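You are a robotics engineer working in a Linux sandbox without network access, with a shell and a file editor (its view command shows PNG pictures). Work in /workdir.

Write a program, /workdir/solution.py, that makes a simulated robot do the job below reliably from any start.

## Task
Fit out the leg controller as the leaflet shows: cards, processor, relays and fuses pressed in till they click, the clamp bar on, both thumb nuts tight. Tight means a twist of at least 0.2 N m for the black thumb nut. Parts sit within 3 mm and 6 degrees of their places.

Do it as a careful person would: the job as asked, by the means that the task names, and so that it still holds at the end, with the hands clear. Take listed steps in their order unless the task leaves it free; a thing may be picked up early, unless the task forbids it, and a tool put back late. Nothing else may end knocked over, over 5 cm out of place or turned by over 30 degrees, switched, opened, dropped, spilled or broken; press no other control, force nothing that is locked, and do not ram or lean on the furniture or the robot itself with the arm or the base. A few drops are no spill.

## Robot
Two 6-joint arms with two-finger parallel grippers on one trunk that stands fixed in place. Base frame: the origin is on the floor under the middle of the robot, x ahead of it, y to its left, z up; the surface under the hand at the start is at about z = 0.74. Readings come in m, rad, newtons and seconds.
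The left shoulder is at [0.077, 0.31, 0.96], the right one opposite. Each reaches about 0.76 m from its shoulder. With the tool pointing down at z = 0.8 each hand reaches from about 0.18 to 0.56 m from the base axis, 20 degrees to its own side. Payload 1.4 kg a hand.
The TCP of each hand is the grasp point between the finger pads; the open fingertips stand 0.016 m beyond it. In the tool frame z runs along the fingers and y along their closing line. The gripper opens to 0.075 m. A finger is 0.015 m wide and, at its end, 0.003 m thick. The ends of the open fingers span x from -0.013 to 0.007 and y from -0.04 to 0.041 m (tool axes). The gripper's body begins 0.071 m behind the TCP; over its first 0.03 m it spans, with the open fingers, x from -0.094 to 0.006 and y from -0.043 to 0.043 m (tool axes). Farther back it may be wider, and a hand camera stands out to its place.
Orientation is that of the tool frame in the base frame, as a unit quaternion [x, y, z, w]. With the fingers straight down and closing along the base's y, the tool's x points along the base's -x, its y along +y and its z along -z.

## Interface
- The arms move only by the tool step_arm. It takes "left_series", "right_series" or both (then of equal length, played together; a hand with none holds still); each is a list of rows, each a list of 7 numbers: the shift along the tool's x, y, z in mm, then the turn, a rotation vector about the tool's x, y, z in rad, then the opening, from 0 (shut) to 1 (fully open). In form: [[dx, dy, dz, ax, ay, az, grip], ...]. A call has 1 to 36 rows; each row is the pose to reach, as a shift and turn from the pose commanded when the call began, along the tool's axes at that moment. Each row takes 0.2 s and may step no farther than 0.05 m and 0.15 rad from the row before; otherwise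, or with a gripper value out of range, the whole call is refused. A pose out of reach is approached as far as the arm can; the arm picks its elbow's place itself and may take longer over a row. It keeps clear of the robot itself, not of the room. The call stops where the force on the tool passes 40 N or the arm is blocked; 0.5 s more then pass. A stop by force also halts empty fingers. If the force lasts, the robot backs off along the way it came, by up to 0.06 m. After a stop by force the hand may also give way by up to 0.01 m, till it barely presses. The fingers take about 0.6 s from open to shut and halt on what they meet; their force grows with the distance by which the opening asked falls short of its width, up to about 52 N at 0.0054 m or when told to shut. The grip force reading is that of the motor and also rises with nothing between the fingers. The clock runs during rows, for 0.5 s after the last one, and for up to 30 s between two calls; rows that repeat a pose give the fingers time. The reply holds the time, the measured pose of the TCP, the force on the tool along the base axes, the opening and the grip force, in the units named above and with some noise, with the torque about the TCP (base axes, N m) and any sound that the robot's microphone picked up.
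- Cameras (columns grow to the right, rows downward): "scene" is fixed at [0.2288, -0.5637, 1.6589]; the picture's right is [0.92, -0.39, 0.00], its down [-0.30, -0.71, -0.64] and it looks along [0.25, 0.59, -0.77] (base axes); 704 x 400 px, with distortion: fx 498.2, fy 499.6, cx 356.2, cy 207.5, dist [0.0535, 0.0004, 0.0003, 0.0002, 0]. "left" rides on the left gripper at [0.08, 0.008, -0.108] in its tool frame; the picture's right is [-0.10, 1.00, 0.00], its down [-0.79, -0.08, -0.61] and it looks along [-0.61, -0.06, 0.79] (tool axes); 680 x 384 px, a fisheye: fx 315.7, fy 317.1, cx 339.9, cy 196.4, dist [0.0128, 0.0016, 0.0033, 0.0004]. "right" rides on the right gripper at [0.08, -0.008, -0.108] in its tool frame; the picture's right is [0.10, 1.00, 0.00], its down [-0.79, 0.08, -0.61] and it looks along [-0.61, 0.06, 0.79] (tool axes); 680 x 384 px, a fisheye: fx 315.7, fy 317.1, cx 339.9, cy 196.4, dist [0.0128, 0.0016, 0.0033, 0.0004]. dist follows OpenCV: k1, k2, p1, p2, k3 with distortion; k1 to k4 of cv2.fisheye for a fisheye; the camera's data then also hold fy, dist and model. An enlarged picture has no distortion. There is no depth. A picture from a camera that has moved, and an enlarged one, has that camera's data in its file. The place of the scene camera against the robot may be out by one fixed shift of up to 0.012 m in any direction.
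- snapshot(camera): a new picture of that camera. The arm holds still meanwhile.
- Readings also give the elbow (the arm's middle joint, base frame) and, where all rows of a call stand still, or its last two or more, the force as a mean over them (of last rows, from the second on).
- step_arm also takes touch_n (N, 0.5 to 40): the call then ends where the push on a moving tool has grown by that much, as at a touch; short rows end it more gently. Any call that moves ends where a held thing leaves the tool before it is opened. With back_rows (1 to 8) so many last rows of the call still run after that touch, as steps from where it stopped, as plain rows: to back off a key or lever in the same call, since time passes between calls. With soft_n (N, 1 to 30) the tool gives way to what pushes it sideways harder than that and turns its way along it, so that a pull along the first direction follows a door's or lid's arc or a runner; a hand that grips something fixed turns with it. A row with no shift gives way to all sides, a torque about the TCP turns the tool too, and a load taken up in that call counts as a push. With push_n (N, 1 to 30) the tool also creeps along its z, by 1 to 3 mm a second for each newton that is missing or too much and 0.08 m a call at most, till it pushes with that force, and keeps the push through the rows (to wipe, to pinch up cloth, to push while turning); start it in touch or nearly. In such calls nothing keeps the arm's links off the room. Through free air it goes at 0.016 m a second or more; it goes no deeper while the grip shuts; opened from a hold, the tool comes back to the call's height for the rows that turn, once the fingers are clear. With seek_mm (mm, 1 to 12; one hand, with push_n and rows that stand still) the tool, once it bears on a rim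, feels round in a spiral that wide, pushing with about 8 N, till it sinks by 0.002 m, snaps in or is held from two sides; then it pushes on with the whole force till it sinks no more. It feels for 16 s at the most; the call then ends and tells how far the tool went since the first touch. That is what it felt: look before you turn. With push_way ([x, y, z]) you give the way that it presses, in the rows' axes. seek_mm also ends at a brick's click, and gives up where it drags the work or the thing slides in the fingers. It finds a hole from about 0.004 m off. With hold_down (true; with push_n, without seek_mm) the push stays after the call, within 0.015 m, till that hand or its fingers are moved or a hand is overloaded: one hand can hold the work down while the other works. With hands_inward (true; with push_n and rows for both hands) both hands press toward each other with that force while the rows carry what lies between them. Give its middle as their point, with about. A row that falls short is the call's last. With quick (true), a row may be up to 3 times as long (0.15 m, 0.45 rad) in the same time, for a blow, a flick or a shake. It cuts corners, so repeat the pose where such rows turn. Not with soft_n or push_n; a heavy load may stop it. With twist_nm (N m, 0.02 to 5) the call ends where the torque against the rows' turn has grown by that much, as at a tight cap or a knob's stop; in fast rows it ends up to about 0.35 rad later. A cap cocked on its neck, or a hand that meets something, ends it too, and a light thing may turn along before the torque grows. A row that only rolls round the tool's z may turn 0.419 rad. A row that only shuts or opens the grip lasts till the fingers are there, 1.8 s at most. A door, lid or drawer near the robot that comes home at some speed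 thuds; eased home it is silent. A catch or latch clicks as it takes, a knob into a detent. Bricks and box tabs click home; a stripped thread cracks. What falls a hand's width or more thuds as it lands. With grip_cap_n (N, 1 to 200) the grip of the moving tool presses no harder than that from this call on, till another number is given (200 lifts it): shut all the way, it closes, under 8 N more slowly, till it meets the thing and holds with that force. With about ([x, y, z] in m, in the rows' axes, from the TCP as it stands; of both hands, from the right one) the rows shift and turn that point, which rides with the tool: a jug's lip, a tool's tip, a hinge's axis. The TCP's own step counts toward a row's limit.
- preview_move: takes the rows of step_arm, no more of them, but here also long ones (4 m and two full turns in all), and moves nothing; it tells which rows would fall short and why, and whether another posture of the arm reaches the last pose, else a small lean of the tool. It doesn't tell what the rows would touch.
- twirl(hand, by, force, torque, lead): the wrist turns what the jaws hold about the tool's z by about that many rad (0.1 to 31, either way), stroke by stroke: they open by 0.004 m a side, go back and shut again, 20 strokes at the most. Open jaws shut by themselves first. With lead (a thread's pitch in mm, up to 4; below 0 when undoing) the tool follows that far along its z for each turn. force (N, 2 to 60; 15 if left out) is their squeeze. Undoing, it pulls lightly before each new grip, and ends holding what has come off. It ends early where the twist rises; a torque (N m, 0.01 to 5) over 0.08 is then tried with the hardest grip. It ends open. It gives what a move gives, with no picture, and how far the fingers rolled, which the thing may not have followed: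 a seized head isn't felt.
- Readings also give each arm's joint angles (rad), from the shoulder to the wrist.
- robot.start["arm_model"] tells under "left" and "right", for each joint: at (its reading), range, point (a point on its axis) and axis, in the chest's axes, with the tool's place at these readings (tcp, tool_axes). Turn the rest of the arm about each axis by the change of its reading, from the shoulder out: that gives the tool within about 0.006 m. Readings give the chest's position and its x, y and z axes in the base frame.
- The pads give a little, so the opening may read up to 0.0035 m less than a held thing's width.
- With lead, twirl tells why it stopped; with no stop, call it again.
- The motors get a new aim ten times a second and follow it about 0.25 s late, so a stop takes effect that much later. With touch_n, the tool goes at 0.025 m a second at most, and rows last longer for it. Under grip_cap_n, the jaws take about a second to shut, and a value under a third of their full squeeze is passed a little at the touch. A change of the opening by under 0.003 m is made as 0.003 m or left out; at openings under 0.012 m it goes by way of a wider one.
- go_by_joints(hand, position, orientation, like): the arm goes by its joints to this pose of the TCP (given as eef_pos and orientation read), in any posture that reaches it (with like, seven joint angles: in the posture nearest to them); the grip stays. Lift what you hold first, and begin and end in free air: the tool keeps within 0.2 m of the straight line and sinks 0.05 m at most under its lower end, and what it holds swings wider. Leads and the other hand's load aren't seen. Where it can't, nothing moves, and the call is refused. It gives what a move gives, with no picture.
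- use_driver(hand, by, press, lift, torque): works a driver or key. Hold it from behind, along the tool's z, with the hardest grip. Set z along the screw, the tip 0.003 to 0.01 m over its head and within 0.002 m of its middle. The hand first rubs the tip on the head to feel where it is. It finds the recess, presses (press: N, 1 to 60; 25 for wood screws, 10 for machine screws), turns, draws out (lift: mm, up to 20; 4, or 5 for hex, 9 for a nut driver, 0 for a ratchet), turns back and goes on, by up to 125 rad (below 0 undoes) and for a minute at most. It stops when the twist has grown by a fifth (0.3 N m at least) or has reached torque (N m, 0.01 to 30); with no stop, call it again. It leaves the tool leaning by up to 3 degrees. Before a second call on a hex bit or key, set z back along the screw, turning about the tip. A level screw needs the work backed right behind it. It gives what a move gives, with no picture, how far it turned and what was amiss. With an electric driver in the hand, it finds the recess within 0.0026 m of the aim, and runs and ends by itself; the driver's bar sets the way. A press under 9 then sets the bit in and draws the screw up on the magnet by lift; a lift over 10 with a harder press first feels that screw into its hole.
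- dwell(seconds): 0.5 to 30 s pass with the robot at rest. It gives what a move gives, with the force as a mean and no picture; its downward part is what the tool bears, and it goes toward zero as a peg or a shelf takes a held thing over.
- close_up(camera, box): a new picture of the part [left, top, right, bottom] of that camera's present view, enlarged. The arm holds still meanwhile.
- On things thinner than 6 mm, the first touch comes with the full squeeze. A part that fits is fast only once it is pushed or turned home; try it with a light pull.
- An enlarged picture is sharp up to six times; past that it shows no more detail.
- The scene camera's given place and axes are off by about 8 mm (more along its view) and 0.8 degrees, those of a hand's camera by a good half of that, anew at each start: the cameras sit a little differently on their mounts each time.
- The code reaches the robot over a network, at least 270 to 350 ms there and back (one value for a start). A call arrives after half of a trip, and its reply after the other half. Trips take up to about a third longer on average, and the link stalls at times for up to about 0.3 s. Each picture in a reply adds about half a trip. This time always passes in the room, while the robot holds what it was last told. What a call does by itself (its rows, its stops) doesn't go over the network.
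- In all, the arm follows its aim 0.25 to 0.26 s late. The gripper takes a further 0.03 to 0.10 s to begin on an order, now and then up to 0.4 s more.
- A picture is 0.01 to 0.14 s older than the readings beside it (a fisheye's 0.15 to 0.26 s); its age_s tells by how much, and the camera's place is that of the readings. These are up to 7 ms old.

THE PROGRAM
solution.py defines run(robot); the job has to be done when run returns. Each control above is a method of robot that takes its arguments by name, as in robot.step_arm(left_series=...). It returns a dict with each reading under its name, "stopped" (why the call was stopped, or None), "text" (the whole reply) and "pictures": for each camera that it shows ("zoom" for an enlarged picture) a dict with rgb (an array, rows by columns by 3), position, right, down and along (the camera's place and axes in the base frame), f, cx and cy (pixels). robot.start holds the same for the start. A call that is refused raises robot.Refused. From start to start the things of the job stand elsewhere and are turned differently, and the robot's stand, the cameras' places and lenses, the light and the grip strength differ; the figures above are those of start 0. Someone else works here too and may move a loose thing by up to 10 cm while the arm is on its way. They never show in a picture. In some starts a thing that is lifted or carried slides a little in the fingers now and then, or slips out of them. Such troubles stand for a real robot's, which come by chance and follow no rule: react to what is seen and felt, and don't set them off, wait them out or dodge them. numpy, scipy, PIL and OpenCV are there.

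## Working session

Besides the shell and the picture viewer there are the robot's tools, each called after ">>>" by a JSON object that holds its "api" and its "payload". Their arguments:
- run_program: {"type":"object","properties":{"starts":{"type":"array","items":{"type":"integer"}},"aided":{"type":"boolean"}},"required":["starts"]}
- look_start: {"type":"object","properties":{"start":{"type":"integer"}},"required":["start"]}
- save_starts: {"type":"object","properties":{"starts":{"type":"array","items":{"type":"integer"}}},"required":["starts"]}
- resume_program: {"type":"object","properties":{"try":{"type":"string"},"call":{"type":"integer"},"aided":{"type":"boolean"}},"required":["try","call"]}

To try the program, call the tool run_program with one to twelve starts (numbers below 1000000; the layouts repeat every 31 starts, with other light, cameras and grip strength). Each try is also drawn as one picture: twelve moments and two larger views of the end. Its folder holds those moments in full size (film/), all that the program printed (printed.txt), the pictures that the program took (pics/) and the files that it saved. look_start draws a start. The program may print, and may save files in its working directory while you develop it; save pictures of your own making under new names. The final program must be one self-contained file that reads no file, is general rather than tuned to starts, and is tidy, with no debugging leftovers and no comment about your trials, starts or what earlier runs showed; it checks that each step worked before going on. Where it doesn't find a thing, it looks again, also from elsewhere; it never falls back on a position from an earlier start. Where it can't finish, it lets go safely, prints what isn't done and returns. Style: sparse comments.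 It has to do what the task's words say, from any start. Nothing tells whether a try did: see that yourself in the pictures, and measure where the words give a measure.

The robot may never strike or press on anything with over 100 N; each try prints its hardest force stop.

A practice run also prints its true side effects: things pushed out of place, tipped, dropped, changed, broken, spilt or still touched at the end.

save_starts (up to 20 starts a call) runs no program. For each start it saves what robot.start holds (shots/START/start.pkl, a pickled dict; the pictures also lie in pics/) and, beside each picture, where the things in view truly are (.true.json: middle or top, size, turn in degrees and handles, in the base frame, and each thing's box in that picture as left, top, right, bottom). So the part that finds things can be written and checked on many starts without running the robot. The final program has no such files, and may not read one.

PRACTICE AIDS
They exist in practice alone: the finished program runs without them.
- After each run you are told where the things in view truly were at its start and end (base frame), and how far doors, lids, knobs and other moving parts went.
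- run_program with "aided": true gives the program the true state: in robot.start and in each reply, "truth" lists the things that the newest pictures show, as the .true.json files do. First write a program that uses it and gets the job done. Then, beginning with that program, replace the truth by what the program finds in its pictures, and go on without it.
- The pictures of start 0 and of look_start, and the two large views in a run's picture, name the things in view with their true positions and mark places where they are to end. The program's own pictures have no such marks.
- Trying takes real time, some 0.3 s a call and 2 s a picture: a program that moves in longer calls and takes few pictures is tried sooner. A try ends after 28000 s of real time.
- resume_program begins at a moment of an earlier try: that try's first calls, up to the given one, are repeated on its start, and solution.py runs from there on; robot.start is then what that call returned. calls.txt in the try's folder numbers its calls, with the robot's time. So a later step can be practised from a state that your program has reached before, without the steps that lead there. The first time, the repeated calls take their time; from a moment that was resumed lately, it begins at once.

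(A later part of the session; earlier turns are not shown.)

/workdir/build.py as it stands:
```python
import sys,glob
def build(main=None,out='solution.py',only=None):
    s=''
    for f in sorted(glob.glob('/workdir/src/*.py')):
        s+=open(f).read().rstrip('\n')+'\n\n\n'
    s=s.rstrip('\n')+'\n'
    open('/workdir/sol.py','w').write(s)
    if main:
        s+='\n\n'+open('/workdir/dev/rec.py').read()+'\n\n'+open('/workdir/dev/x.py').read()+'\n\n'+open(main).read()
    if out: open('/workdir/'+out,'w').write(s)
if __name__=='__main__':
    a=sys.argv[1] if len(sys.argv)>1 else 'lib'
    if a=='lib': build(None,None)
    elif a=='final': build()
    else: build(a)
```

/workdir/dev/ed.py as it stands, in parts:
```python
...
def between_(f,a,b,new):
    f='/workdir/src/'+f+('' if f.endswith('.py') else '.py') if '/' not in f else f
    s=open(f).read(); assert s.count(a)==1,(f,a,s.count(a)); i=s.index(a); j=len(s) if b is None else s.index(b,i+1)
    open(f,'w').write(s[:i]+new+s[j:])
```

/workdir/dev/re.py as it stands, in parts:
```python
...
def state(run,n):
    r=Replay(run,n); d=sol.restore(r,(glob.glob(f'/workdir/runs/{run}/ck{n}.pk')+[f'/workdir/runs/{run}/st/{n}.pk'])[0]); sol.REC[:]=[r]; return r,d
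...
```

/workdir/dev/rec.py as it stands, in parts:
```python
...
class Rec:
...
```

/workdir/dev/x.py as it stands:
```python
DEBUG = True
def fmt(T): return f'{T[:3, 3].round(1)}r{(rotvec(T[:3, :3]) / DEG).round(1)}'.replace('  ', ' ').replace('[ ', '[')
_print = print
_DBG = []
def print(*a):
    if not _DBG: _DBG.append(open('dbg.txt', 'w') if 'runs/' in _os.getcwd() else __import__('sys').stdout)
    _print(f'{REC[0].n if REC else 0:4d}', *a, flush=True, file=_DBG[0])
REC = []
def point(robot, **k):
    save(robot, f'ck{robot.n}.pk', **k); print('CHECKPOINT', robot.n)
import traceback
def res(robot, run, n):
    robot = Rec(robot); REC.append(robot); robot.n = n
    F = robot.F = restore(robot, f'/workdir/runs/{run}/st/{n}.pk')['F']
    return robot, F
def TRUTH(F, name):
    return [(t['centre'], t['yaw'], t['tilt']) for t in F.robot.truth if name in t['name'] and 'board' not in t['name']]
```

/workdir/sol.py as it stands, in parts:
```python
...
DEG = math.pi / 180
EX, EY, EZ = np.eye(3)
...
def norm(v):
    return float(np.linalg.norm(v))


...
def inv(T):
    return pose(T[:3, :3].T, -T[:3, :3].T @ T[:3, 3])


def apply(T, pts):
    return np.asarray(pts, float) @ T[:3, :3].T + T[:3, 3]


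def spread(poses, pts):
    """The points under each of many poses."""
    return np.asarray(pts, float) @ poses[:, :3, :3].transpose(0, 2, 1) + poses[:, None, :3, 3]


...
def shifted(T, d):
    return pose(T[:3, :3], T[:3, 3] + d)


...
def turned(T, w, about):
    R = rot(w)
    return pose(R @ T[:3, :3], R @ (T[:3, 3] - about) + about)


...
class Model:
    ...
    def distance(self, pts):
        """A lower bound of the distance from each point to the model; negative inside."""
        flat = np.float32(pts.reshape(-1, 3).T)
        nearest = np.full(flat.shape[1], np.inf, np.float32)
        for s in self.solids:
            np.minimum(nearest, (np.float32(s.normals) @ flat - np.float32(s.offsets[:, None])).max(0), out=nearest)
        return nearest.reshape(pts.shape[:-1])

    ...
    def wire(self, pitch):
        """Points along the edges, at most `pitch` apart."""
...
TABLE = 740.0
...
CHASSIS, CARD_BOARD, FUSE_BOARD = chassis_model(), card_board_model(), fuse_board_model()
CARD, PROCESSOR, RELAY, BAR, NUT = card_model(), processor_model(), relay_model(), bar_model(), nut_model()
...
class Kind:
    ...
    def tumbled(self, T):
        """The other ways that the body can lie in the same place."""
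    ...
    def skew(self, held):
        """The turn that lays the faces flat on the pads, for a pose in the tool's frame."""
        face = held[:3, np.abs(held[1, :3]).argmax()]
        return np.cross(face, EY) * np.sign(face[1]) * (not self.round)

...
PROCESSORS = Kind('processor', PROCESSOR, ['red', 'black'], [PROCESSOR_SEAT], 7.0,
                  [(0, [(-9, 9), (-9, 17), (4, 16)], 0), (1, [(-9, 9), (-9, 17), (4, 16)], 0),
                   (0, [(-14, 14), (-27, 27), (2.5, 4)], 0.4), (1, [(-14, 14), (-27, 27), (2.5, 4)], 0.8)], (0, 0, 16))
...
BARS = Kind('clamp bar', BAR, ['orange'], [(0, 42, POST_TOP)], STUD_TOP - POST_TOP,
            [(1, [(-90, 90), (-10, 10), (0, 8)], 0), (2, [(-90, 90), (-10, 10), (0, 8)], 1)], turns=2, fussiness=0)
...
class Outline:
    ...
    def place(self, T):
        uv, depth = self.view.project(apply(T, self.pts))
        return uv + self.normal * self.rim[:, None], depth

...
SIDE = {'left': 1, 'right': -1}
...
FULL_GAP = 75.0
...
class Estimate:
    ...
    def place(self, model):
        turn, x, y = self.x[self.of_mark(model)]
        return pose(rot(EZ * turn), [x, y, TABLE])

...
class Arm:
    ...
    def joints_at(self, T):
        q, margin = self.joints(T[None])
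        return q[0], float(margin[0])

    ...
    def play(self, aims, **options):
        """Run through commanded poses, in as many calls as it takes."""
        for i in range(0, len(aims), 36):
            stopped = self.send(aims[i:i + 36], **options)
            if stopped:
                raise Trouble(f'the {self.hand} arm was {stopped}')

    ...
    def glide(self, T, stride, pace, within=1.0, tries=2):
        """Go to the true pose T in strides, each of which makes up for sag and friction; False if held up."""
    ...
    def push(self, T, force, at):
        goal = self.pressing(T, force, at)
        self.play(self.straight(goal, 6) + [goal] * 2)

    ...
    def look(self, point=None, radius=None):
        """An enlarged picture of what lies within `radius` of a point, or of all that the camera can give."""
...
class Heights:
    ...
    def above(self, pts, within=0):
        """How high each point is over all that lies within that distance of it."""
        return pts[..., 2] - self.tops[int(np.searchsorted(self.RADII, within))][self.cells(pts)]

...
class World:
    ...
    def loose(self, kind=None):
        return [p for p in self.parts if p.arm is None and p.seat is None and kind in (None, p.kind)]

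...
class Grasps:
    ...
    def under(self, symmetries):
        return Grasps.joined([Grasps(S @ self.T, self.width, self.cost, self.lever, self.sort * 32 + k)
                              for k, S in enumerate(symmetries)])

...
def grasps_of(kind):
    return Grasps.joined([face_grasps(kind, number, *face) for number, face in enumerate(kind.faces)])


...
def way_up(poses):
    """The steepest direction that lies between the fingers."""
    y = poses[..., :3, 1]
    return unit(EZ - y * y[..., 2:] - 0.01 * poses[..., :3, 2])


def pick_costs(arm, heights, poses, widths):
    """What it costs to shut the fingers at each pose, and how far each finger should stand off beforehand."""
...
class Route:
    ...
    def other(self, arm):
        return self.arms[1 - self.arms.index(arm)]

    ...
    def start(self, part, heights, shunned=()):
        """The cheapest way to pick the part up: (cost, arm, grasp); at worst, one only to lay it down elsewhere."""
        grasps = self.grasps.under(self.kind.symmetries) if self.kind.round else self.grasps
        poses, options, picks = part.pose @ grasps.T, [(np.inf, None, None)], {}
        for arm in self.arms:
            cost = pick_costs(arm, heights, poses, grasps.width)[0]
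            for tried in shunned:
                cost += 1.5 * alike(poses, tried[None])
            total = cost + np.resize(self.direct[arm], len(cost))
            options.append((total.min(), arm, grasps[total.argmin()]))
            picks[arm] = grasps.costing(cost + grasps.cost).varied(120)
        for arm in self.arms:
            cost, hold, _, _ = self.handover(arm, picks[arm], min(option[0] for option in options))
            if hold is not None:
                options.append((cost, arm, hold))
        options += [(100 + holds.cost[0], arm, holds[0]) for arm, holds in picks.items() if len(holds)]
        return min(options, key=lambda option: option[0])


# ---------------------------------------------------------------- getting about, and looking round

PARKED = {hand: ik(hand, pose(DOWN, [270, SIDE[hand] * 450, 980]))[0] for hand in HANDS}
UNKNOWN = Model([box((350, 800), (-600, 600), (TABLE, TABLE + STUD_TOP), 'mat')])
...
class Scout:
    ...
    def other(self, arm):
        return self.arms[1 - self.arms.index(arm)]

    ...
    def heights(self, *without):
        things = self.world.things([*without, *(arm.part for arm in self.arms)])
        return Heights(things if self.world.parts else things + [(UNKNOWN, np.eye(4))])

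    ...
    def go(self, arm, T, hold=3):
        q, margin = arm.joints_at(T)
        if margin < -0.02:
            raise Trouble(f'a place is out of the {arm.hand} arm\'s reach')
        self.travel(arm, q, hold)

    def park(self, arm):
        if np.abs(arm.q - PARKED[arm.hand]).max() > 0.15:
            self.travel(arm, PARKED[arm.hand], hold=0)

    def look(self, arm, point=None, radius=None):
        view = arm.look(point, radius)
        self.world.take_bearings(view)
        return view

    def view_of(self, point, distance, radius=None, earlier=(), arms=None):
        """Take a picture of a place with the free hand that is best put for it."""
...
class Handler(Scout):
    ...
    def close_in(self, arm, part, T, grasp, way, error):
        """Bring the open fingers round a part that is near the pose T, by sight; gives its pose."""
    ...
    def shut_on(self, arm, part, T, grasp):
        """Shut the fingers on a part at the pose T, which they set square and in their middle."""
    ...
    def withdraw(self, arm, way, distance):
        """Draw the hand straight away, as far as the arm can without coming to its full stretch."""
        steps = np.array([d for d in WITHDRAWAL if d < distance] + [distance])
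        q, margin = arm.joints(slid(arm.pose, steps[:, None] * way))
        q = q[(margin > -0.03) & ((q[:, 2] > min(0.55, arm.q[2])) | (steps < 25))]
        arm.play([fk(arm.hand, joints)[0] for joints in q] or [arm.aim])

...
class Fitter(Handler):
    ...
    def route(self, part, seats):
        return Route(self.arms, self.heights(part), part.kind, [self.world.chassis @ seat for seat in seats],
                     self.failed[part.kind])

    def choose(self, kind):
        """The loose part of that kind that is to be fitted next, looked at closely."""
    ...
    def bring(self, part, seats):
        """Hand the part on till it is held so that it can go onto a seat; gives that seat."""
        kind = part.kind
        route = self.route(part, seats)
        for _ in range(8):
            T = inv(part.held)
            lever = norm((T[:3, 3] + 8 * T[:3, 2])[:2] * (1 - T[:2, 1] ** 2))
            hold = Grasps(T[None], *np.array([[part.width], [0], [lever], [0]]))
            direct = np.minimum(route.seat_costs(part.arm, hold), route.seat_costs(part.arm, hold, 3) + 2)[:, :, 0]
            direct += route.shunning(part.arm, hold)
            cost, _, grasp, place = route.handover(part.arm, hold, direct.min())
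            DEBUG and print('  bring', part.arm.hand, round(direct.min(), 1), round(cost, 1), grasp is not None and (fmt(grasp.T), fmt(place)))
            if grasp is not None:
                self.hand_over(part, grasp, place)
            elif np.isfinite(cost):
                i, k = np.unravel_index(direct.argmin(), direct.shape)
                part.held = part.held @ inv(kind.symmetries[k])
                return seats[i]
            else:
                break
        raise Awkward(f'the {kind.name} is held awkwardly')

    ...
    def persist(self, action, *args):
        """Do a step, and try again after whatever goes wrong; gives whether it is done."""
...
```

```bash
cd /workdir && W=150 dev/lg 055_start29 730 830
```

```text
 732 time yellow fuse 1213 87
 734 pushed? 0.44 0.48 [ 0.1 5.1 -0.6]
 736 inspect clamp bar 0.7 0 [593.3 333. 759.8]r[-0.6 -0.6 90.1] 1 [-0.6 0.8 1.1]
 736 plan clamp bar inf None
 736 shifts [(np.float64(1.2), array([-42., -17.])), (np.float64(1.2), array([-45., 0.])), (np.float64(1.2), array([-42., 17.])), (np.float64(1.4), ar
 736 drag left [593. 333. 767.] [-42. -17. 0.] [591.7 336.7 784.1]r[-130.5 101.7 -2.5]
 747 gone [-0.5 1.3 -0. ] [0.79 0.08 5.01]
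 748 gone [-4.3 1. -0. ] [4.8 0.8 3.69]
 749 gone [-18.8 -8.4 -0. ] [3.62 1.35 4.42]
 750 gone [-47.5 -15.5 -0. ] [ 4.75 0.46 -0.17]
 751 gone [-49.4 -16.7 -0. ] [-3.83 0.11 0.62]
 752 gone [-46.2 -17.9 -0. ] [-4.17 0.1 1.62]
 758 inspect clamp bar 0.0 0 [550.2 315.9 759.8]r[1.4 4.7 85.2] 7 [ 3.1 0.9 -0.3]
 758 TROUBLE Lost the clamp bar is not where it was 
 772 inspect clamp bar 0.53 0 [572.6 323.3 759. ]r[-3.7 -3.6 90.1] 8 [-0.5 1. 4. ]
 772 plan clamp bar 1.2 ('left', '[-38.6 0. 17.6]r[0. 165. 0.]', 20.0, '[571.3 284.8 775.9]r[-118.1 116.5 10.7]')
 783 miss [ 0.1 -0.6 -0.5]
 784 shut 6.7 20.0
 784 TROUBLE Trouble the fingers missed the clamp bar 
 793 pushed? 0.43 0.67 [ 0.1 -1. -0.4]
 793 inspect clamp bar 0.14 0 [579.9 322.4 759.8]r[-50.3 -51.4 79.6] 61 [ 4.5 2.2 -3.1]
 795 inspect clamp bar 0.19 0 [579.4 322.6 759.1]r[-49.7 -50.9 79.8] 60 [ 4.1 2.4 -3.8]
 797 inspect clamp bar 0.27 0 [580.7 323.5 756. ]r[-43.6 -44.1 82.6] 52 [ 5.6 3.4 -6.3]
 797 plan clamp bar inf None
 797 shifts [(np.float64(15.3), array([ 0., 15.])), (np.float64(15.3), array([-6., 14.])), (np.float64(15.3), array([-11., 11.])), (np.float64(15.3), 
 797 drag left [577. 323. 768.] [ 0. 15. 0.] [579.2 323.5 785.3]r[0. 165. 0.]
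 809 gone [-2.8 0.1 -0. ] [-0.53 0.09 4.62]
 810 gone [-1.8 2.4 -0. ] [-2.32 -1.97 3.55]
 811 gone [-0.3 11.7 -0. ] [-3.39 -1.97 3.2 ]
 817 pushed? 0.27 0.27 [-1.1 0.5 -0.1]
 817 inspect clamp bar 0.13 0 [570.8 322.8 755.4]r[-19.6 -21.2 88.8] 30 [-11.9 -3.1 6.9]
 819 inspect clamp bar 0.03 0 [577.8 329. 744.1]r[-40.4 -39. 83.8] 5 [-6.3 3.2 -5.4]
 819 TROUBLE Lost the clamp bar is not where it was 
```

```bash
cd /workdir && export OMP_NUM_THREADS=1 OPENBLAS_NUM_THREADS=1 && ls runs/055_start29/st | sort -n | awk '$1+0>725 && $1+0<750' | tr '\n' ' '; cat > dev/t1.py <<'EOF'
from dev.re import *
import glob
n=sorted(int(f.split('/')[-1][:-3]) for f in glob.glob('runs/055_start29/st/*.pk'))
r,d=state('055_start29',[k for k in n if k>736][0]); F=d['F']; W=F.world
part=W.loose(BARS)[0]; H=F.heights(part); print(fmt(part.T))
g=grasps_of(BARS)
for dx in (-20,-10,0,15,30):
  out=[]
  for a in (0,8,16,24):
    s=g.under([turned(np.eye(4),EX*b*DEG,BAR.centre) for b in (-a,a)])
    c=pick_costs(F.arms[0],H,shifted(part.T,[dx,0,0])@s.T,s.width)[0]+s.cost
    out.append((a,round(float(c.min()),1)))
  print(dx,out)
EOF
python3 -m dev.t1
```

```text
733.pk 735.pk 737.pk 743.pk [593.3 333. 759.2]r[-0.6 -0.6 90.1]
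-20 [(0, 2.6), (8, 0.1), (16, 0.5), (24, 1.0)]
-10 [(0, inf), (8, 0.1), (16, 0.4), (24, 0.8)]
0 [(0, inf), (8, 0.4), (16, 0.4), (24, 0.8)]
15 [(0, inf), (8, 2.3), (16, 0.4), (24, 0.8)]
30 [(0, inf), (8, inf), (16, 0.5), (24, 0.8)]
```

```bash
cd /workdir && cat > dev/e1.py <<'EOF'
from dev.ed import *
sub('55_grasps', """        options += [(100 + holds.cost[0], arm, holds[0]) for arm, holds in picks.items() if len(holds)]
""", """        options += [(100 + holds.cost[0], arm, holds[0]) for arm, holds in picks.items() if len(holds)]
        if self.kind is BARS:    # fingers that lean across it reach farther
            askew = grasps.under([turned(np.eye(4), EX * a * DEG, BAR.centre) for a in (-17, 17)])
            for arm in self.arms:
                cost = pick_costs(arm, heights, part.pose @ askew.T, askew.width + 1.5)[0] + askew.cost
                options.append((200 + cost.min(), arm, askew[cost.argmin()]))
""")
sub('70_job', """        for _ in range(8):
            T = inv(part.held)
""", """        for _ in range(8):
            if norm(kind.skew(part.held)) > 0.26:
                break
            T = inv(part.held)
""")
EOF
python3 -m dev.e1 && cat dev/p2.py | head -20; cat > dev/p5.py <<'EOF'
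def run(robot):
    robot, F = res(robot, '055_start29', 733)
    for k in (BARS,):
        F.persist(F.fit, k)
    print('bar', TRUTH(F, 'bar'))
    F.persist(F.clear_away)
EOF
python3 build.py dev/p5.py; grep -n "^73[0-6]\|^ *73[0-6]" runs/055_start29/calls.txt | cut -c1-120
```

```text
def run(robot):
    s = _os.getcwd().split('_start')[1].split('/')[0]
    robot, F = res(robot, '038_start' + s, {'8': 529, '14': 751}[s])
    kind = [k for k in KINDS if k.name == 'orange fuse'][0]
    print(F.persist(F.fit, kind), TRUTH(F, 'orange blade'))
730:730 1553.3 s step_arm
731:731 1554.9 s step_arm
732:732 1557.5 s step_arm
733:733 1562.7 s step_arm
734:734 1563.1 s close_up
735:735 1567.0 s step_arm
736:736 1567.5 s close_up
```

>>> {"api": "resume_program", "payload": {"try": "055_start29", "call": 733, "aided": true}}

```text
start 29: the program ran to its end; ended at 1724 s after 111 calls; force stops 0; side effects: ctl bar is still touched; picture: runs/059_start29/film.png
truly, at the start (base frame, m): leg controller chassis middle [0.521, 0.049, 0.785], turned 79.0 degrees; orange clamp bar middle [0.588, 0.33, 0.763], turned -90.0 degrees; purple motor card middle [0.522, 0.412, 0.775], turned -90.0 degrees; purple motor card middle [0.522, 0.356, 0.775], turned -90.0 degrees; purple motor card middle [0.463, 0.316, 0.75], turned -180.0 degrees; purple motor card middle [0.463, 0.27, 0.752], turned 174.0 degrees; yellow blade fuse middle [0.544, -0.361, 0.752], turned -90.0 degrees; green blade fuse middle [0.545, -0.229, 0.755], turned 108.0 degrees; orange blade fuse middle [0.591, -0.269, 0.755], turned 48.0 degrees; red blade fuse middle [0.479, -0.129, 0.755], turned 165.0 degrees; blue power relay middle [0.616, -0.117, 0.762], turned 92.0 degrees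; blue power relay middle [0.62, -0.358, 0.762], turned -84.0 degrees; red processor module middle [0.605, -0.158, 0.764], turned -90.0 degrees; black thumb nut middle [0.502, 0.452, 0.758], turned -63.0 degrees; black thumb nut middle [0.628, 0.229, 0.758], turned -30.0 degrees; motor card board middle [0.58, 0.33, 0.753], turned -90.0 degrees
truly, at the end (base frame, m): leg controller chassis middle [0.521, 0.049, 0.785], turned 79.0 degrees; orange clamp bar middle [0.532, 0.318, 0.811], turned -90.0 degrees; purple motor card middle [0.49, 0.113, 0.787], turned 79.0 degrees; purple motor card middle [0.484, 0.077, 0.787], turned 79.0 degrees; purple motor card middle [0.47, 0.006, 0.787], turned 79.0 degrees; purple motor card middle [0.477, 0.042, 0.787], turned 79.0 degrees; yellow blade fuse middle [0.539, -0.058, 0.78], turned 79.0 degrees; green blade fuse middle [0.544, -0.032, 0.78], turned 79.0 degrees; orange blade fuse middle [0.549, -0.007, 0.78], turned -101.0 degrees; red blade fuse middle [0.553, 0.019, 0.78], turned -101.0 degrees; blue power relay middle [0.577, 0.141, 0.781], turned 79.0 degrees; blue power relay middle [0.57, 0.103, 0.781], turned 79.0 degrees; red processor module middle [0.561, 0.06, 0.776], turned 80.0 degrees; black thumb nut middle [0.502, 0.452, 0.758], turned -63.0 degrees; black thumb nut middle [0.628, 0.229, 0.758], turned -30.0 degrees; motor card board middle [0.58, 0.33, 0.753], turned -90.0 degrees
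```

```bash
cd /workdir && W=170 dev/lg 059_start29
```

```text
 737 inspect clamp bar 0.69 0 [593.3 333. 759.9]r[-0.7 -0.6 90.1] 1 [-0.6 0.9 1.1]
 737 plan clamp bar 200.4 ('left', '[-11.2 3.3 14.9]r[-0. 178. -26.6]', 20.0, '[589.8 321.8 774. ]r[-117.7 117.6 -18.5]')
 745 miss [-0.7 -0.2 0.1]
 746 shut 19.6 20.0
 748 lifted [-0.02 0.05 -0.94]
 749 TROUBLE Awkward the clamp bar is held awkwardly 
 751 TROUBLE Trouble there is no place to lay the clamp bar 
 754 TROUBLE Awkward the clamp bar is held awkwardly 
 756 TROUBLE Trouble there is no place to lay the clamp bar 
 758 TROUBLE Trouble there is no place to lay the clamp bar 
 761 TROUBLE Awkward the clamp bar is held awkwardly 
 763 TROUBLE Trouble there is no place to lay the clamp bar 
 766 TROUBLE Awkward the clamp bar is held awkwardly 
 768 TROUBLE Trouble there is no place to lay the clamp bar 
 770 TROUBLE Trouble there is no place to lay the clamp bar 
 773 TROUBLE Awkward the clamp bar is held awkwardly 
 775 TROUBLE Trouble there is no place to lay the clamp bar 
 778 TROUBLE Awkward the clamp bar is held awkwardly 
 780 TROUBLE Trouble there is no place to lay the clamp bar 
 782 TROUBLE Trouble there is no place to lay the clamp bar 
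 785 TROUBLE Awkward the clamp bar is held awkwardly 
 787 TROUBLE Trouble there is no place to lay the clamp bar 
 790 TROUBLE Awkward the clamp bar is held awkwardly 
 790 Giving up: the clamp bar is held awkwardly
 790 bar [([0.568, 0.326, 0.78], -90.0, 4)]
 794 TROUBLE Trouble there is no place to lay the clamp bar 
 797 TROUBLE Trouble there is no place to lay the clamp bar 
 800 TROUBLE Trouble there is no place to lay the clamp bar 
 803 TROUBLE Trouble there is no place to lay the clamp bar 
 805 TROUBLE Trouble there is no place to lay the clamp bar 
 808 TROUBLE Trouble there is no place to lay the clamp bar 
 811 TROUBLE Trouble there is no place to lay the clamp bar 
 814 TROUBLE Trouble there is no place to lay the clamp bar 
 817 TROUBLE Trouble there is no place to lay the clamp bar 
 819 TROUBLE Trouble there is no place to lay the clamp bar 
 822 TROUBLE Trouble there is no place to lay the clamp bar 
 825 TROUBLE Trouble there is no place to lay the clamp bar 
 828 TROUBLE Trouble there is no place to lay the clamp bar 
 831 TROUBLE Trouble there is no place to lay the clamp bar 
 833 TROUBLE Trouble there is no place to lay the clamp bar 
 836 TROUBLE Trouble there is no place to lay the clamp bar 
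 841 TROUBLE Trouble there is no place to lay the clamp bar 
 844 TROUBLE Trouble there is no place to lay the clamp bar 
 844 Giving up: there is no place to lay the clamp bar
```

```bash
cd /workdir && cat > dev/e1.py <<'EOF'
from dev.ed import *
between_('65_hands', "        for room, lift in itertools.product((60, 30, 10), (0, 5, 10)):\n", "                if np.isfinite(cost.min()):\n", """        for room, lift in itertools.product((60, 30, 10), (0, 5, 10)):
            ring = np.array([(r * math.cos(a), r * math.sin(a), 0) for a in np.arange(24) * math.pi / 12
                             for r in np.linspace(0, min(kind.model.radius, 36) + room, 8)])
            clear = spots[heights.above(spots[:, None] + ring, 8).min(1) > 0]
            clear = clear[np.argsort(np.linalg.norm(clear - [440, SIDE[arm.hand] * 120, TABLE], axis=1))[:60:3]]
            if len(clear):
                places = np.array([shifted(T, spot + lift * EZ) for spot in clear for T in lying])
                poses, pts = places @ inv(part.held), spread(places, wire[::5])
                cost = pick_costs(arm, heights, poses, np.full(len(poses), part.width))[0] + np.tile(costs, len(clear))
                cost[(heights.above(pts, 14).min(1) < 0) | (pts[..., 0].min(1) < 325)] = np.inf
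""")
EOF
python3 -m dev.e1 && python3 build.py dev/p5.py && export OMP_NUM_THREADS=1 && python3 -c "
import sol
for k in sol.KINDS: print(k.name, round(k.model.radius,1), len(k.model.wire(4.0)), len(k.tumbled(sol.np.eye(4))))"
```

```text
motor card 32.3 374 24
processor 32.5 490 24
relay 25.0 160 12
red fuse 22.2 124 12
orange fuse 22.2 124 12
green fuse 22.2 124 12
yellow fuse 22.2 124 12
clamp bar 110.5 312 12
thumb nut 19.5 144 6
```

>>> {"api": "resume_program", "payload": {"try": "055_start29", "call": 733, "aided": true}}

```text
start 29: the program ran to its end; ended at 1763 s after 90 calls; force stops 0; side effects: none; picture: runs/060_start29/film.png
truly, at the start (base frame, m): leg controller chassis middle [0.521, 0.049, 0.785], turned 79.0 degrees; orange clamp bar middle [0.588, 0.33, 0.763], turned -90.0 degrees; purple motor card middle [0.522, 0.412, 0.775], turned -90.0 degrees; purple motor card middle [0.522, 0.356, 0.775], turned -90.0 degrees; purple motor card middle [0.463, 0.316, 0.75], turned -180.0 degrees; purple motor card middle [0.463, 0.27, 0.752], turned 174.0 degrees; yellow blade fuse middle [0.544, -0.361, 0.752], turned -90.0 degrees; green blade fuse middle [0.545, -0.229, 0.755], turned 108.0 degrees; orange blade fuse middle [0.591, -0.269, 0.755], turned 48.0 degrees; red blade fuse middle [0.479, -0.129, 0.755], turned 165.0 degrees; blue power relay middle [0.616, -0.117, 0.762], turned 92.0 degrees; blue power relay middle [0.62, -0.358, 0.762], turned -84.0 degrees; red processor module middle [0.605, -0.158, 0.764], turned -90.0 degrees; black thumb nut middle [0.502, 0.452, 0.758], turned -63.0 degrees; black thumb nut middle [0.628, 0.229, 0.758], turned -30.0 degrees; motor card board middle [0.58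, 0.33, 0.753], turned -90.0 degrees
truly, at the end (base frame, m): leg controller chassis middle [0.521, 0.049, 0.785], turned 79.0 degrees; orange clamp bar middle [0.48, 0.056, 0.814], turned 79.0 degrees; purple motor card middle [0.49, 0.113, 0.787], turned 79.0 degrees; purple motor card middle [0.484, 0.077, 0.787], turned 79.0 degrees; purple motor card middle [0.47, 0.006, 0.787], turned 79.0 degrees; purple motor card middle [0.477, 0.042, 0.787], turned 79.0 degrees; yellow blade fuse middle [0.539, -0.058, 0.78], turned 79.0 degrees; green blade fuse middle [0.544, -0.032, 0.78], turned 79.0 degrees; orange blade fuse middle [0.549, -0.007, 0.78], turned -101.0 degrees; red blade fuse middle [0.554, 0.019, 0.78], turned -101.0 degrees; blue power relay middle [0.577, 0.14, 0.781], turned 79.0 degrees; blue power relay middle [0.57, 0.103, 0.781], turned 79.0 degrees; red processor module middle [0.561, 0.06, 0.776], turned 80.0 degrees; black thumb nut middle [0.502, 0.452, 0.758], turned -63.0 degrees; black thumb nut middle [0.628, 0.229, 0.758], turned -30.0 degrees; motor card board middle [0.58, 0.33, 0.753], turned -90.0 degrees
```

```bash
cd /workdir && W=170 dev/lg 060_start29
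```

```text
 737 inspect clamp bar 0.71 0 [593.3 333. 759.9]r[-0.7 -0.7 90.1] 1 [-0.6 0.8 1.2]
 737 plan clamp bar 200.4 ('left', '[-11.2 3.3 14.9]r[-0. 178. -26.6]', 20.0, '[589.8 321.7 774. ]r[-117.7 117.6 -18.5]')
 747 miss [-1.2 -1.2 0.7]
 748 shut 19.6 20.0
 750 lifted [ 0.01 -0.22 -1.21]
 751 TROUBLE Awkward the clamp bar is held awkwardly 
 767 inspect clamp bar 0.88 0 [361.1 159.3 742.4]r[1.3 -1.7 -89.7] 15 [ 2. -0.8 -0.8]
 767 plan clamp bar 1.4 ('left', '[-62.4 0. 19.5]r[0. 165. 0.]', 20.0, '[360.1 221.8 760. ]r[118.3 118.3 -13.8]')
 777 miss [-0.5 1.3 0.2]
 778 shut 18.9 20.0
 780 lifted [-0.2 0.13 -1.44]
 781 bring left 0.2 0.2 False
 783 offset [3.2 -2.1 43.5]r[0.3 -0.6 0.5]
 786 offset [-1.6 -1.8 27.8]r[0.2 -0.2 -0.2]
 793 landed [-0.4 -1.9 21.8]r[-0.5 0.3 0.1] [0, 0]
 796 offset [0.2 -8.5 12.8]r[-3.9 -6. 2.4]
 798 offset [0.5 -8.7 12.6]r[-1.5 -6. 2.3]
 805 offset [1.1 -3.6 29.6]r[-0.3 0.2 0.3]
 812 landed [1.1 2.1 14.1]r[0.5 -0.4 0. ] [0, 0]
 815 offset [1.3 -1.1 1.7]r[0.6 -0.5 0.8]
 822 inspect clamp bar 0.67 0 [485.7 58.2 812. ]r[-0.6 -0.5 79.5] 2 [ 1.4 -2. -0.4]
 822 stands [-0.4 -0.4 1.7]r[-0.7 0. -0. ]
 822 bar [([0.48, 0.056, 0.814], 79.0, 0)]
```

```bash
cd /workdir && cat > dev/p6.py <<'EOF'
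def run(robot):
    robot = Rec(robot); REC.append(robot)
    F = robot.F = Fitter(robot)
    F.persist(F.ready); F.persist(F.survey); F.persist(F.slide_chassis)
    part = F.choose(PROCESSORS)
    print('proc', TRUTH(F, 'processor'), fmt(part.T), fmt(inv(F.world.estimate.place(FUSE_BOARD)) @ part.T))
    views = []
    for k in range(5):
        views.append(F.view_of(part.centre, 150, 45, views))
    F.view_of(part.centre, 200, 100)
EOF
python3 build.py dev/p6.py; ls runs | grep "start4$"; cat dev/pv.py | head -30
```

```text
043_start4
047_start4
048_start4
049_start4
050_start4
051_start4
052_start4
053_start4
056_start4
057_start4
058_start4
# python3 -m dev.pv RUN n... : plain pictures (the last at or before each call)
from dev.re import *
run=sys.argv[1]; L=[e for e in load(run,False) if e[1]!='note']; ims=[]
for n in map(int,sys.argv[2:]):
    while L[n][1]!='close_up': n-=1
    im=cv2.resize(rgb(L[n][3]["pictures"]["zoom"])[...,::-1],(420,420),interpolation=cv2.INTER_AREA)
    cv2.putText(im,str(n),(5,20),0,0.6,(0,255,255),2); ims.append(im)
mont(ims,'/workdir/tmp/a.png',min(3,len(ims)))
```

>>> {"api": "run_program", "payload": {"starts": [35], "aided": true}}

```text
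start 35: the program ran to its end; ended at 211 s after 79 calls; force stops 0; side effects: none; picture: runs/061_start35/film.png
truly, at the start (base frame, m): leg controller chassis middle [0.566, 0.139, 0.785], turned -89.0 degrees; orange clamp bar middle [0.539, 0.425, 0.763], turned -91.0 degrees; purple motor card middle [0.474, 0.507, 0.775], turned -91.0 degrees; purple motor card middle [0.474, 0.451, 0.775], turned -91.0 degrees; purple motor card middle [0.465, 0.295, 0.752], turned -88.0 degrees; purple motor card middle [0.416, 0.353, 0.752], turned -1.0 degrees; yellow blade fuse middle [0.412, -0.252, 0.749], turned 168.0 degrees; green blade fuse middle [0.531, -0.02, 0.755], turned -112.0 degrees; orange blade fuse middle [0.591, -0.096, 0.755], turned -112.0 degrees; red blade fuse middle [0.449, -0.002, 0.755], turned 90.0 degrees; blue power relay middle [0.599, -0.237, 0.762], turned -97.0 degrees; blue power relay middle [0.47, -0.184, 0.762], turned -79.0 degrees; red processor module middle [0.514, -0.093, 0.764], turned 135.0 degrees; black thumb nut middle [0.475, 0.573, 0.753], turned 9.0 degrees; black thumb nut middle [0.598, 0.461, 0.758], turned -143.0 degrees; motor card board middle [0.531, 0.425, 0.753], turned -91.0 degrees
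truly, at the end (base frame, m): leg controller chassis middle [0.531, 0.146, 0.785], turned -90.0 degrees; orange clamp bar middle [0.539, 0.425, 0.763], turned -91.0 degrees; purple motor card middle [0.474, 0.507, 0.775], turned -91.0 degrees; purple motor card middle [0.474, 0.451, 0.775], turned -91.0 degrees; purple motor card middle [0.465, 0.295, 0.752], turned -88.0 degrees; purple motor card middle [0.416, 0.353, 0.752], turned -1.0 degrees; yellow blade fuse middle [0.412, -0.252, 0.749], turned 168.0 degrees; green blade fuse middle [0.531, -0.02, 0.755], turned -112.0 degrees; orange blade fuse middle [0.591, -0.096, 0.755], turned -112.0 degrees; red blade fuse middle [0.449, -0.002, 0.755], turned 90.0 degrees; blue power relay middle [0.599, -0.237, 0.762], turned -97.0 degrees; blue power relay middle [0.47, -0.184, 0.762], turned -79.0 degrees; red processor module middle [0.514, -0.093, 0.764], turned 135.0 degrees; black thumb nut middle [0.475, 0.573, 0.753], turned 9.0 degrees; black thumb nut middle [0.598, 0.461, 0.758], turned -143.0 degrees; fuse and relay board middle [0.524, -0.127, 0.753], turned -90.0 degrees
```

```bash
cd /workdir && export OMP_NUM_THREADS=1 && W=170 dev/lg 061_start35 58 80 && python3 -m dev.pv 061_start35 69 71 73 75 77 79
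```

```text
 60 slid [557.9 141.2 740. ]r[0. 0. -88.6] [523.2 147.8 740. ]r[0. 0. -89.6]
 65 inspect processor 0.6 0.57 [507.6 -91.4 759.3]r[-0.1 -0.5 135. ] 1 [ 0.1 -0.5 0.1]
 65 proc [([0.514, -0.093, 0.764], 135.0, 1)] [507.6 -91.4 759.3]r[-0.1 -0.5 135. ] [-33.8 -10.1 19.3]r[-0.3 0.4 -135.3]
```

View /workdir/tmp/a.png

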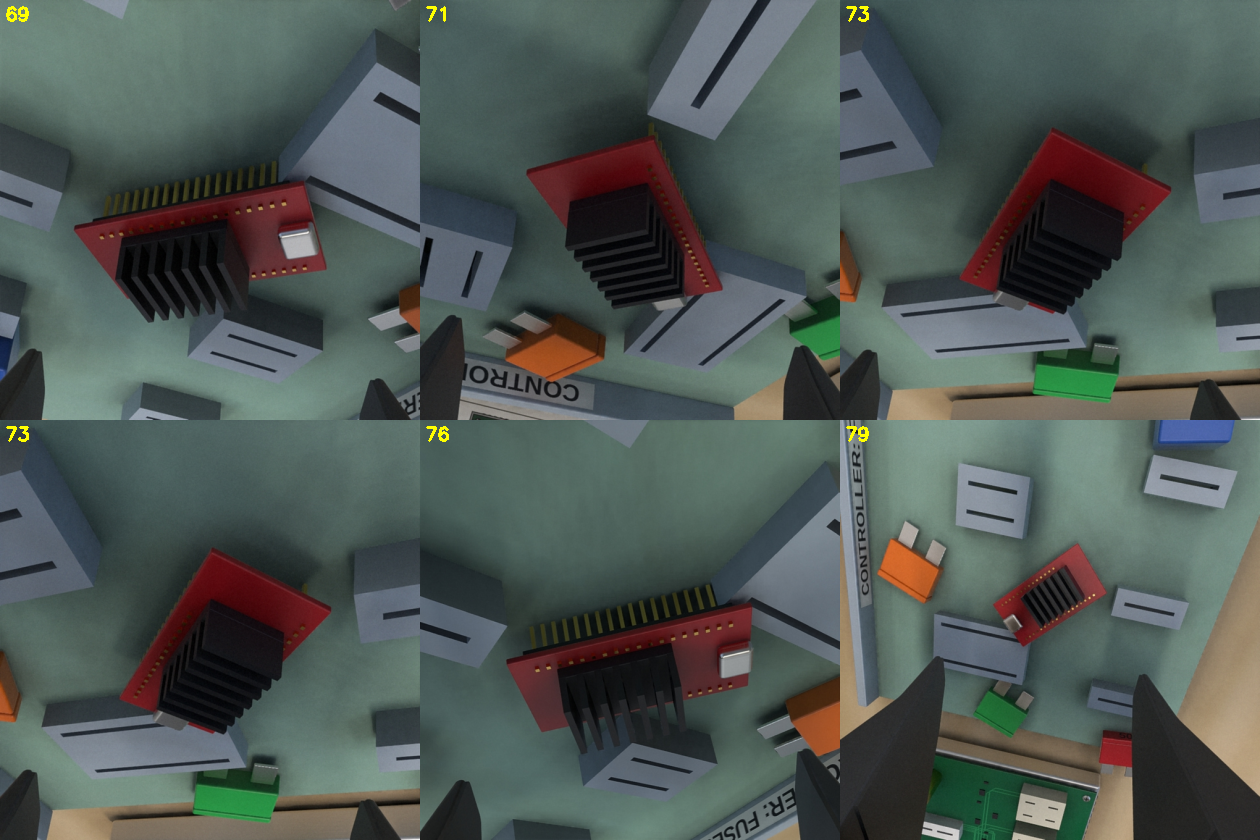

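```bash
cd /workdir && cat > dev/p7.py <<'EOF'
def T2(F): return [(t['name'][:9], np.round(np.array(t['centre'])*1000).tolist(), t['yaw'], t['tilt']) for t in F.robot.truth if 'processor' in t['name'] or 'fuse and' in t['name']]
def run(robot):
    robot, F = res(robot, '061_start35', 78)
    part = F.world.loose(PROCESSORS)[0]
    heights = F.heights(part)
    cost, arm, grasp = F.route(part, PROCESSORS.seats).start(part, heights, part.tried)
    print('plan', cost, arm.hand, fmt(grasp.T), grasp.width, fmt(part.T @ grasp.T))
    goal = part.T @ grasp.T
    way = way_up(goal)
    stand_off = pick_costs(arm, heights, goal[None], np.array([grasp.width]))[1][0]
    F.park(F.other(arm))
    arm.opening = min(grasp.width + 2 * stand_off, FULL_GAP)
    F.go(arm, shifted(goal, 45 * way))
    part.T = F.close_in(arm, part, part.T, grasp, way, 4)
    F.shut_on(arm, part, part.T, grasp)
    arm.look(part.centre, 150)
    print(T2(F))
    wire = apply(part.pose, part.model.wire(1.0))
    board = F.world.estimate.place(FUSE_BOARD)
    d = FUSE_BOARD.distance(apply(inv(board), wire))
    low = wire[:, 2] < apply(part.pose, [0, 0, -2])[2]
    at = wire[low][d[low].argmin()]
    print('snag', at, d[low].min())
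    T = arm.pose
    for a in range(-90, 91, 15):
        print(a, arm.joints_at(turned(T, EZ * a * DEG, at))[1])
    for a in (-15, -30, -45, -30, -15, 0, 15, 30, 45, 30, 15, 0):
        S = turned(T, EZ * a * DEG, at)
        if arm.joints_at(S)[1] < 0: continue
        arm.push(shifted(S, 3 * EZ), 0, at)
        arm.look(part.centre, 150)
        print(a, fmt(inv(T) @ arm.pose), arm.force, arm.twist, T2(F))
    F.withdraw(arm, EZ, 25); arm.play([arm.aim] * 2); arm.look(part.centre, 150)
    print(arm.force, T2(F))
EOF
python3 build.py dev/p7.py
```

```text
(no output)
```

>>> {"api": "resume_program", "payload": {"try": "061_start35", "call": 78, "aided": true}}

```text
start 35: the program ran to its end; ended at 257 s after 32 calls; force stops 0; side effects: ctl processor is still touched; picture: runs/062_start35/film.png
truly, at the start (base frame, m): leg controller chassis middle [0.566, 0.139, 0.785], turned -89.0 degrees; orange clamp bar middle [0.539, 0.425, 0.763], turned -91.0 degrees; purple motor card middle [0.474, 0.507, 0.775], turned -91.0 degrees; purple motor card middle [0.474, 0.451, 0.775], turned -91.0 degrees; purple motor card middle [0.465, 0.295, 0.752], turned -88.0 degrees; purple motor card middle [0.416, 0.353, 0.752], turned -1.0 degrees; yellow blade fuse middle [0.412, -0.252, 0.749], turned 168.0 degrees; green blade fuse middle [0.531, -0.02, 0.755], turned -112.0 degrees; orange blade fuse middle [0.591, -0.096, 0.755], turned -112.0 degrees; red blade fuse middle [0.449, -0.002, 0.755], turned 90.0 degrees; blue power relay middle [0.599, -0.237, 0.762], turned -97.0 degrees; blue power relay middle [0.47, -0.184, 0.762], turned -79.0 degrees; red processor module middle [0.514, -0.093, 0.764], turned 135.0 degrees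; black thumb nut middle [0.475, 0.573, 0.753], turned 9.0 degrees; black thumb nut middle [0.598, 0.461, 0.758], turned -143.0 degrees; motor card board middle [0.531, 0.425, 0.753], turned -91.0 degrees
truly, at the end (base frame, m): leg controller chassis middle [0.531, 0.146, 0.785], turned -90.0 degrees; orange clamp bar middle [0.539, 0.425, 0.763], turned -91.0 degrees; purple motor card middle [0.474, 0.507, 0.775], turned -91.0 degrees; purple motor card middle [0.474, 0.451, 0.775], turned -91.0 degrees; purple motor card middle [0.465, 0.295, 0.752], turned -88.0 degrees; purple motor card middle [0.416, 0.353, 0.752], turned -1.0 degrees; yellow blade fuse middle [0.395, -0.242, 0.748], turned -158.0 degrees; green blade fuse middle [0.548, -0.02, 0.755], turned -122.0 degrees; orange blade fuse middle [0.594, -0.104, 0.755], turned -121.0 degrees; red blade fuse middle [0.469, 0.009, 0.755], turned 90.0 degrees; blue power relay middle [0.582, -0.242, 0.762], turned -103.0 degrees; blue power relay middle [0.463, -0.174, 0.762], turned -85.0 degrees; red processor module middle [0.51, -0.096, 0.787], turned 134.0 degrees; black thumb nut middle [0.475, 0.573, 0.753], turned 9.0 degrees; black thumb nut middle [0.598, 0.461, 0.758], turned -143.0 degrees; fuse and relay board middle [0.524, -0.125, 0.753], turned -99.0 degrees
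```

```bash
cd /workdir && cut -c1-220 runs/062_start35/dbg.txt
```

```text
  78 plan 5.814050174730115 right [11.7 4. 21.7]r[166.3  0. -68.9] 26.0 [496.4 -86. 781.1]r[52.6 126.4 -21.2]
  80     sight 0.66 172 0.76 498 [ 0.1 -0.4  0.2] 0.2
  84     sight 0.64 183 0.74 392 [ 0.2 -0.2 -0. ] 0.1
  87     miss [-0.5  0.3  0.3]
  88     shut 24.8 26.0
  89 [('red proce', [514.0, -93.0, 764.0], 134.0, 1), ('fuse and ', [524.0, -127.0, 753.0], -90.0, 0)]
  89 snag [515.94 -68.1  753.54] -1.0251274
  89 -90 -1.2736090035253156
  89 -75 -1.065947919946474
  89 -60 -0.7849345257031117
  89 -45 -0.42973722724643865
  89 -30 -0.11484531639446516
  89 -15 0.28004589058005536
  89 0 0.6713354689032711
  89 15 0.8426089234501063
  89 30 0.9713319674069887
  89 45 0.8910121302576508
  89 60 0.8721706393134177
  89 75 0.9080931973477033
  89 90 0.9960098260087533
  91 -15 [3.5 1. -4.1]r[10. -0.2 10.5] [-1.07 -2.66 -1.33] 0.25 [('red proce', [511.0, -91.0, 764.0], 120.0, 1), ('fuse and ', [518.0, -126.0, 753.0], -99.0, 0)]
  93 -15 [4.1 0.7 -4.7]r[10.3 -0.2 10.4] [ 0.54 -0.19 -0.97] 0.15 [('red proce', [510.0, -91.0, 764.0], 119.0, 1), ('fuse and ', [518.0, -126.0, 753.0], -99.0, 0)]
  95 0 [0.1 0.1 0.1]r[0.1 -0.1 0.4] [ 3.37  3.2  -1.23] -0.1 [('red proce', [515.0, -94.0, 764.0], 134.0, 1), ('fuse and ', [517.0, -126.0, 753.0], -99.0, 0)]
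  97 15 [-4.6 -0.4 4.2]r[-10.3  0.3 -10.7] [ 2.53  2.78 -1.34] -0.05 [('red proce', [519.0, -95.0, 764.0], 149.0, 0), ('fuse and ', [517.0, -126.0, 753.0], -99.0, 0)]
  99 30 [-6.7 -1.3 6.2]r[-20.2  1.2 -21.9] [-0.12  2.51  0.71] -0.09 [('red proce', [519.0, -95.0, 764.0], 164.0, 1), ('fuse and ', [517.0, -126.0, 753.0], -99.0, 0)]
 101 45 [-8.4 -2.1 9.2]r[-29.7  2.7 -32.7] [-3.58  0.74  4.2 ] -0.21 [('red proce', [519.0, -96.0, 763.0], 179.0, 3), ('fuse and ', [524.0, -125.0, 753.0], -99.0, 0)]
 103 30 [-14.1  2.7  6.7]r[-21.3  0.6 -21. ] [-3.34 -2.81  0.82] -0.01 [('red proce', [527.0, -97.0, 769.0], 164.0, 1), ('fuse and ', [524.0, -125.0, 753.0], -99.0, 0)]
 105 15 [-8.6 -1.3 1.6]r[-11.  0.7 -10.8] [-2.46 -2.92  0.85] 0.06 [('red proce', [519.0, -97.0, 769.0], 150.0, 1), ('fuse and ', [524.0, -125.0, 753.0], -99.0, 0)]
 107 0 [-3.3 -1. -3.7]r[-0.3 0.5 0.2] [-3.38 -3.61  0.38] 0.03 [('red proce', [513.0, -94.0, 769.0], 134.0, 1), ('fuse and ', [524.0, -125.0, 753.0], -99.0, 0)]
 110 [ 0.33  0.12 -0.99] [('red proce', [510.0, -96.0, 787.0], 134.0, 1), ('fuse and ', [524.0, -125.0, 753.0], -99.0, 0)]
```

```bash
cd /workdir && cat > dev/p8.py <<'EOF'
def T2(F): return [(t['name'][:9], np.round(np.array(t['centre'])*1000).tolist(), t['yaw'], t['tilt']) for t in F.robot.truth if 'processor' in t['name'] or 'fuse and' in t['name']]
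def run(robot):
    robot, F = res(robot, '062_start35', 88)
    arm = [a for a in F.arms if a.part][0]; part = arm.part
    at = np.array([515.94, -68.1, 753.54])
    T = arm.pose
    def test():
        S = arm.pose
        F.withdraw(arm, EZ, 20); arm.play([arm.aim] * 2); f = arm.force; arm.look(part.centre, 150)
        print('  lifted', f, fmt(inv(S) @ arm.pose), T2(F))
        arm.glide(S, 8, 3)
    test()
    for a in (10, 20, 30):
        S = turned(T, EZ * a * DEG, at)
        arm.push(shifted(S, 3 * EZ), 0, at)
        arm.look(part.centre, 150)
        print(a, fmt(inv(T) @ arm.pose), arm.force, arm.twist, T2(F))
        test()
EOF
python3 build.py dev/p8.py; ls runs/062_start35/st; head -3 runs/062_start35/calls.txt; grep -c . runs/062_start35/calls.txt
```

```text
100.pk
102.pk
104.pk
106.pk
109.pk
79.pk
83.pk
88.pk
90.pk
92.pk
94.pk
96.pk
98.pk
1 2.0 s step_arm
2 2.3 s close_up
3 4.5 s step_arm
110
```

>>> {"api": "resume_program", "payload": {"try": "062_start35", "call": 88, "aided": true}}

```text
start 35: the program ran to its end; ended at 279 s after 32 calls; force stops 0; side effects: ctl processor is still touched; picture: runs/063_start35/film.png
truly, at the start (base frame, m): leg controller chassis middle [0.566, 0.139, 0.785], turned -89.0 degrees; orange clamp bar middle [0.539, 0.425, 0.763], turned -91.0 degrees; purple motor card middle [0.474, 0.507, 0.775], turned -91.0 degrees; purple motor card middle [0.474, 0.451, 0.775], turned -91.0 degrees; purple motor card middle [0.465, 0.295, 0.752], turned -88.0 degrees; purple motor card middle [0.416, 0.353, 0.752], turned -1.0 degrees; yellow blade fuse middle [0.412, -0.252, 0.749], turned 168.0 degrees; green blade fuse middle [0.531, -0.02, 0.755], turned -112.0 degrees; orange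 blade fuse middle [0.591, -0.096, 0.755], turned -112.0 degrees; red blade fuse middle [0.449, -0.002, 0.755], turned 90.0 degrees; blue power relay middle [0.599, -0.237, 0.762], turned -97.0 degrees; blue power relay middle [0.47, -0.184, 0.762], turned -79.0 degrees; red processor module middle [0.514, -0.093, 0.764], turned 135.0 degrees; black thumb nut middle [0.475, 0.573, 0.753], turned 9.0 degrees; black thumb nut middle [0.598, 0.461, 0.758], turned -143.0 degrees; motor card board middle [0.531, 0.425, 0.753], turned -91.0 degrees
truly, at the end (base frame, m): leg controller chassis middle [0.531, 0.146, 0.785], turned -90.0 degrees; orange clamp bar middle [0.539, 0.425, 0.763], turned -91.0 degrees; purple motor card middle [0.474, 0.507, 0.775], turned -91.0 degrees; purple motor card middle [0.474, 0.451, 0.775], turned -91.0 degrees; purple motor card middle [0.465, 0.295, 0.752], turned -88.0 degrees; purple motor card middle [0.416, 0.353, 0.752], turned -1.0 degrees; yellow blade fuse middle [0.408, -0.25, 0.744], turned -7.0 degrees; green blade fuse middle [0.52, -0.019, 0.755], turned -105.0 degrees; orange blade fuse middle [0.59, -0.089, 0.755], turned -106.0 degrees; red blade fuse middle [0.437, -0.011, 0.755], turned 97.0 degrees; blue power relay middle [0.607, -0.229, 0.762], turned -89.0 degrees; blue power relay middle [0.479, -0.188, 0.762], turned -66.0 degrees; red processor module middle [0.527, -0.096, 0.766], turned 164.0 degrees; black thumb nut middle [0.475, 0.573, 0.753], turned 9.0 degrees; black thumb nut middle [0.598, 0.461, 0.758], turned -143.0 degrees; fuse and relay board middle [0.528, -0.126, 0.753], turned -83.0 degrees
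```

```bash
cd /workdir && cut -c1-220 runs/063_start35/dbg.txt
```

```text
  91   lifted [ 1.39  1.03 -4.08] [-2.7 -4.9 -4.9]r[0.8 0.5 -0.9] [('red proce', [509.0, -96.0, 767.0], 134.0, 1), ('fuse and ', [521.0, -130.0, 756.0], -89.0, 1)]
  96 10 [-3.2 -0.6 1.4]r[-6.5 0.2 -6.6] [-0.36  0.74  1.04] -0.2 [('red proce', [517.0, -94.0, 764.0], 143.0, 0), ('fuse and ', [524.0, -127.0, 753.0], -89.0, 0)]
  99   lifted [-0.2   0.73 -3.21] [0.3 -12.7 -5.7]r[2.2 1.2 -2. ] [('red proce', [504.0, -103.0, 767.0], 143.0, 3), ('fuse and ', [516.0, -135.0, 755.0], -84.0, 1)]
 104 20 [-5.7 -1.9 3.6]r[-13.3  0.4 -14.1] [0.64 2.15 0.81] -0.14 [('red proce', [518.0, -96.0, 765.0], 154.0, 0), ('fuse and ', [527.0, -126.0, 753.0], -83.0, 0)]
 107   lifted [-0.1  -0.07 -0.96] [-9.1 -2.3 -11.2]r[0.5 0.5 -0.5] [('red proce', [516.0, -98.0, 779.0], 154.0, 1), ('fuse and ', [528.0, -126.0, 753.0], -83.0, 0)]
 113 30 [-10.1  2.7  8.6]r[-20.7  0.2 -21.5] [ 2.72  1.83 -0.57] 0.0 [('red proce', [526.0, -96.0, 764.0], 164.0, 0), ('fuse and ', [528.0, -126.0, 753.0], -83.0, 0)]
 116   lifted [-0.23  0.19 -0.94] [-9.5 -2. -11.3]r[0.3 0.3 -0.2] [('red proce', [524.0, -97.0, 779.0], 164.0, 1), ('fuse and ', [528.0, -126.0, 753.0], -83.0, 0)]
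```

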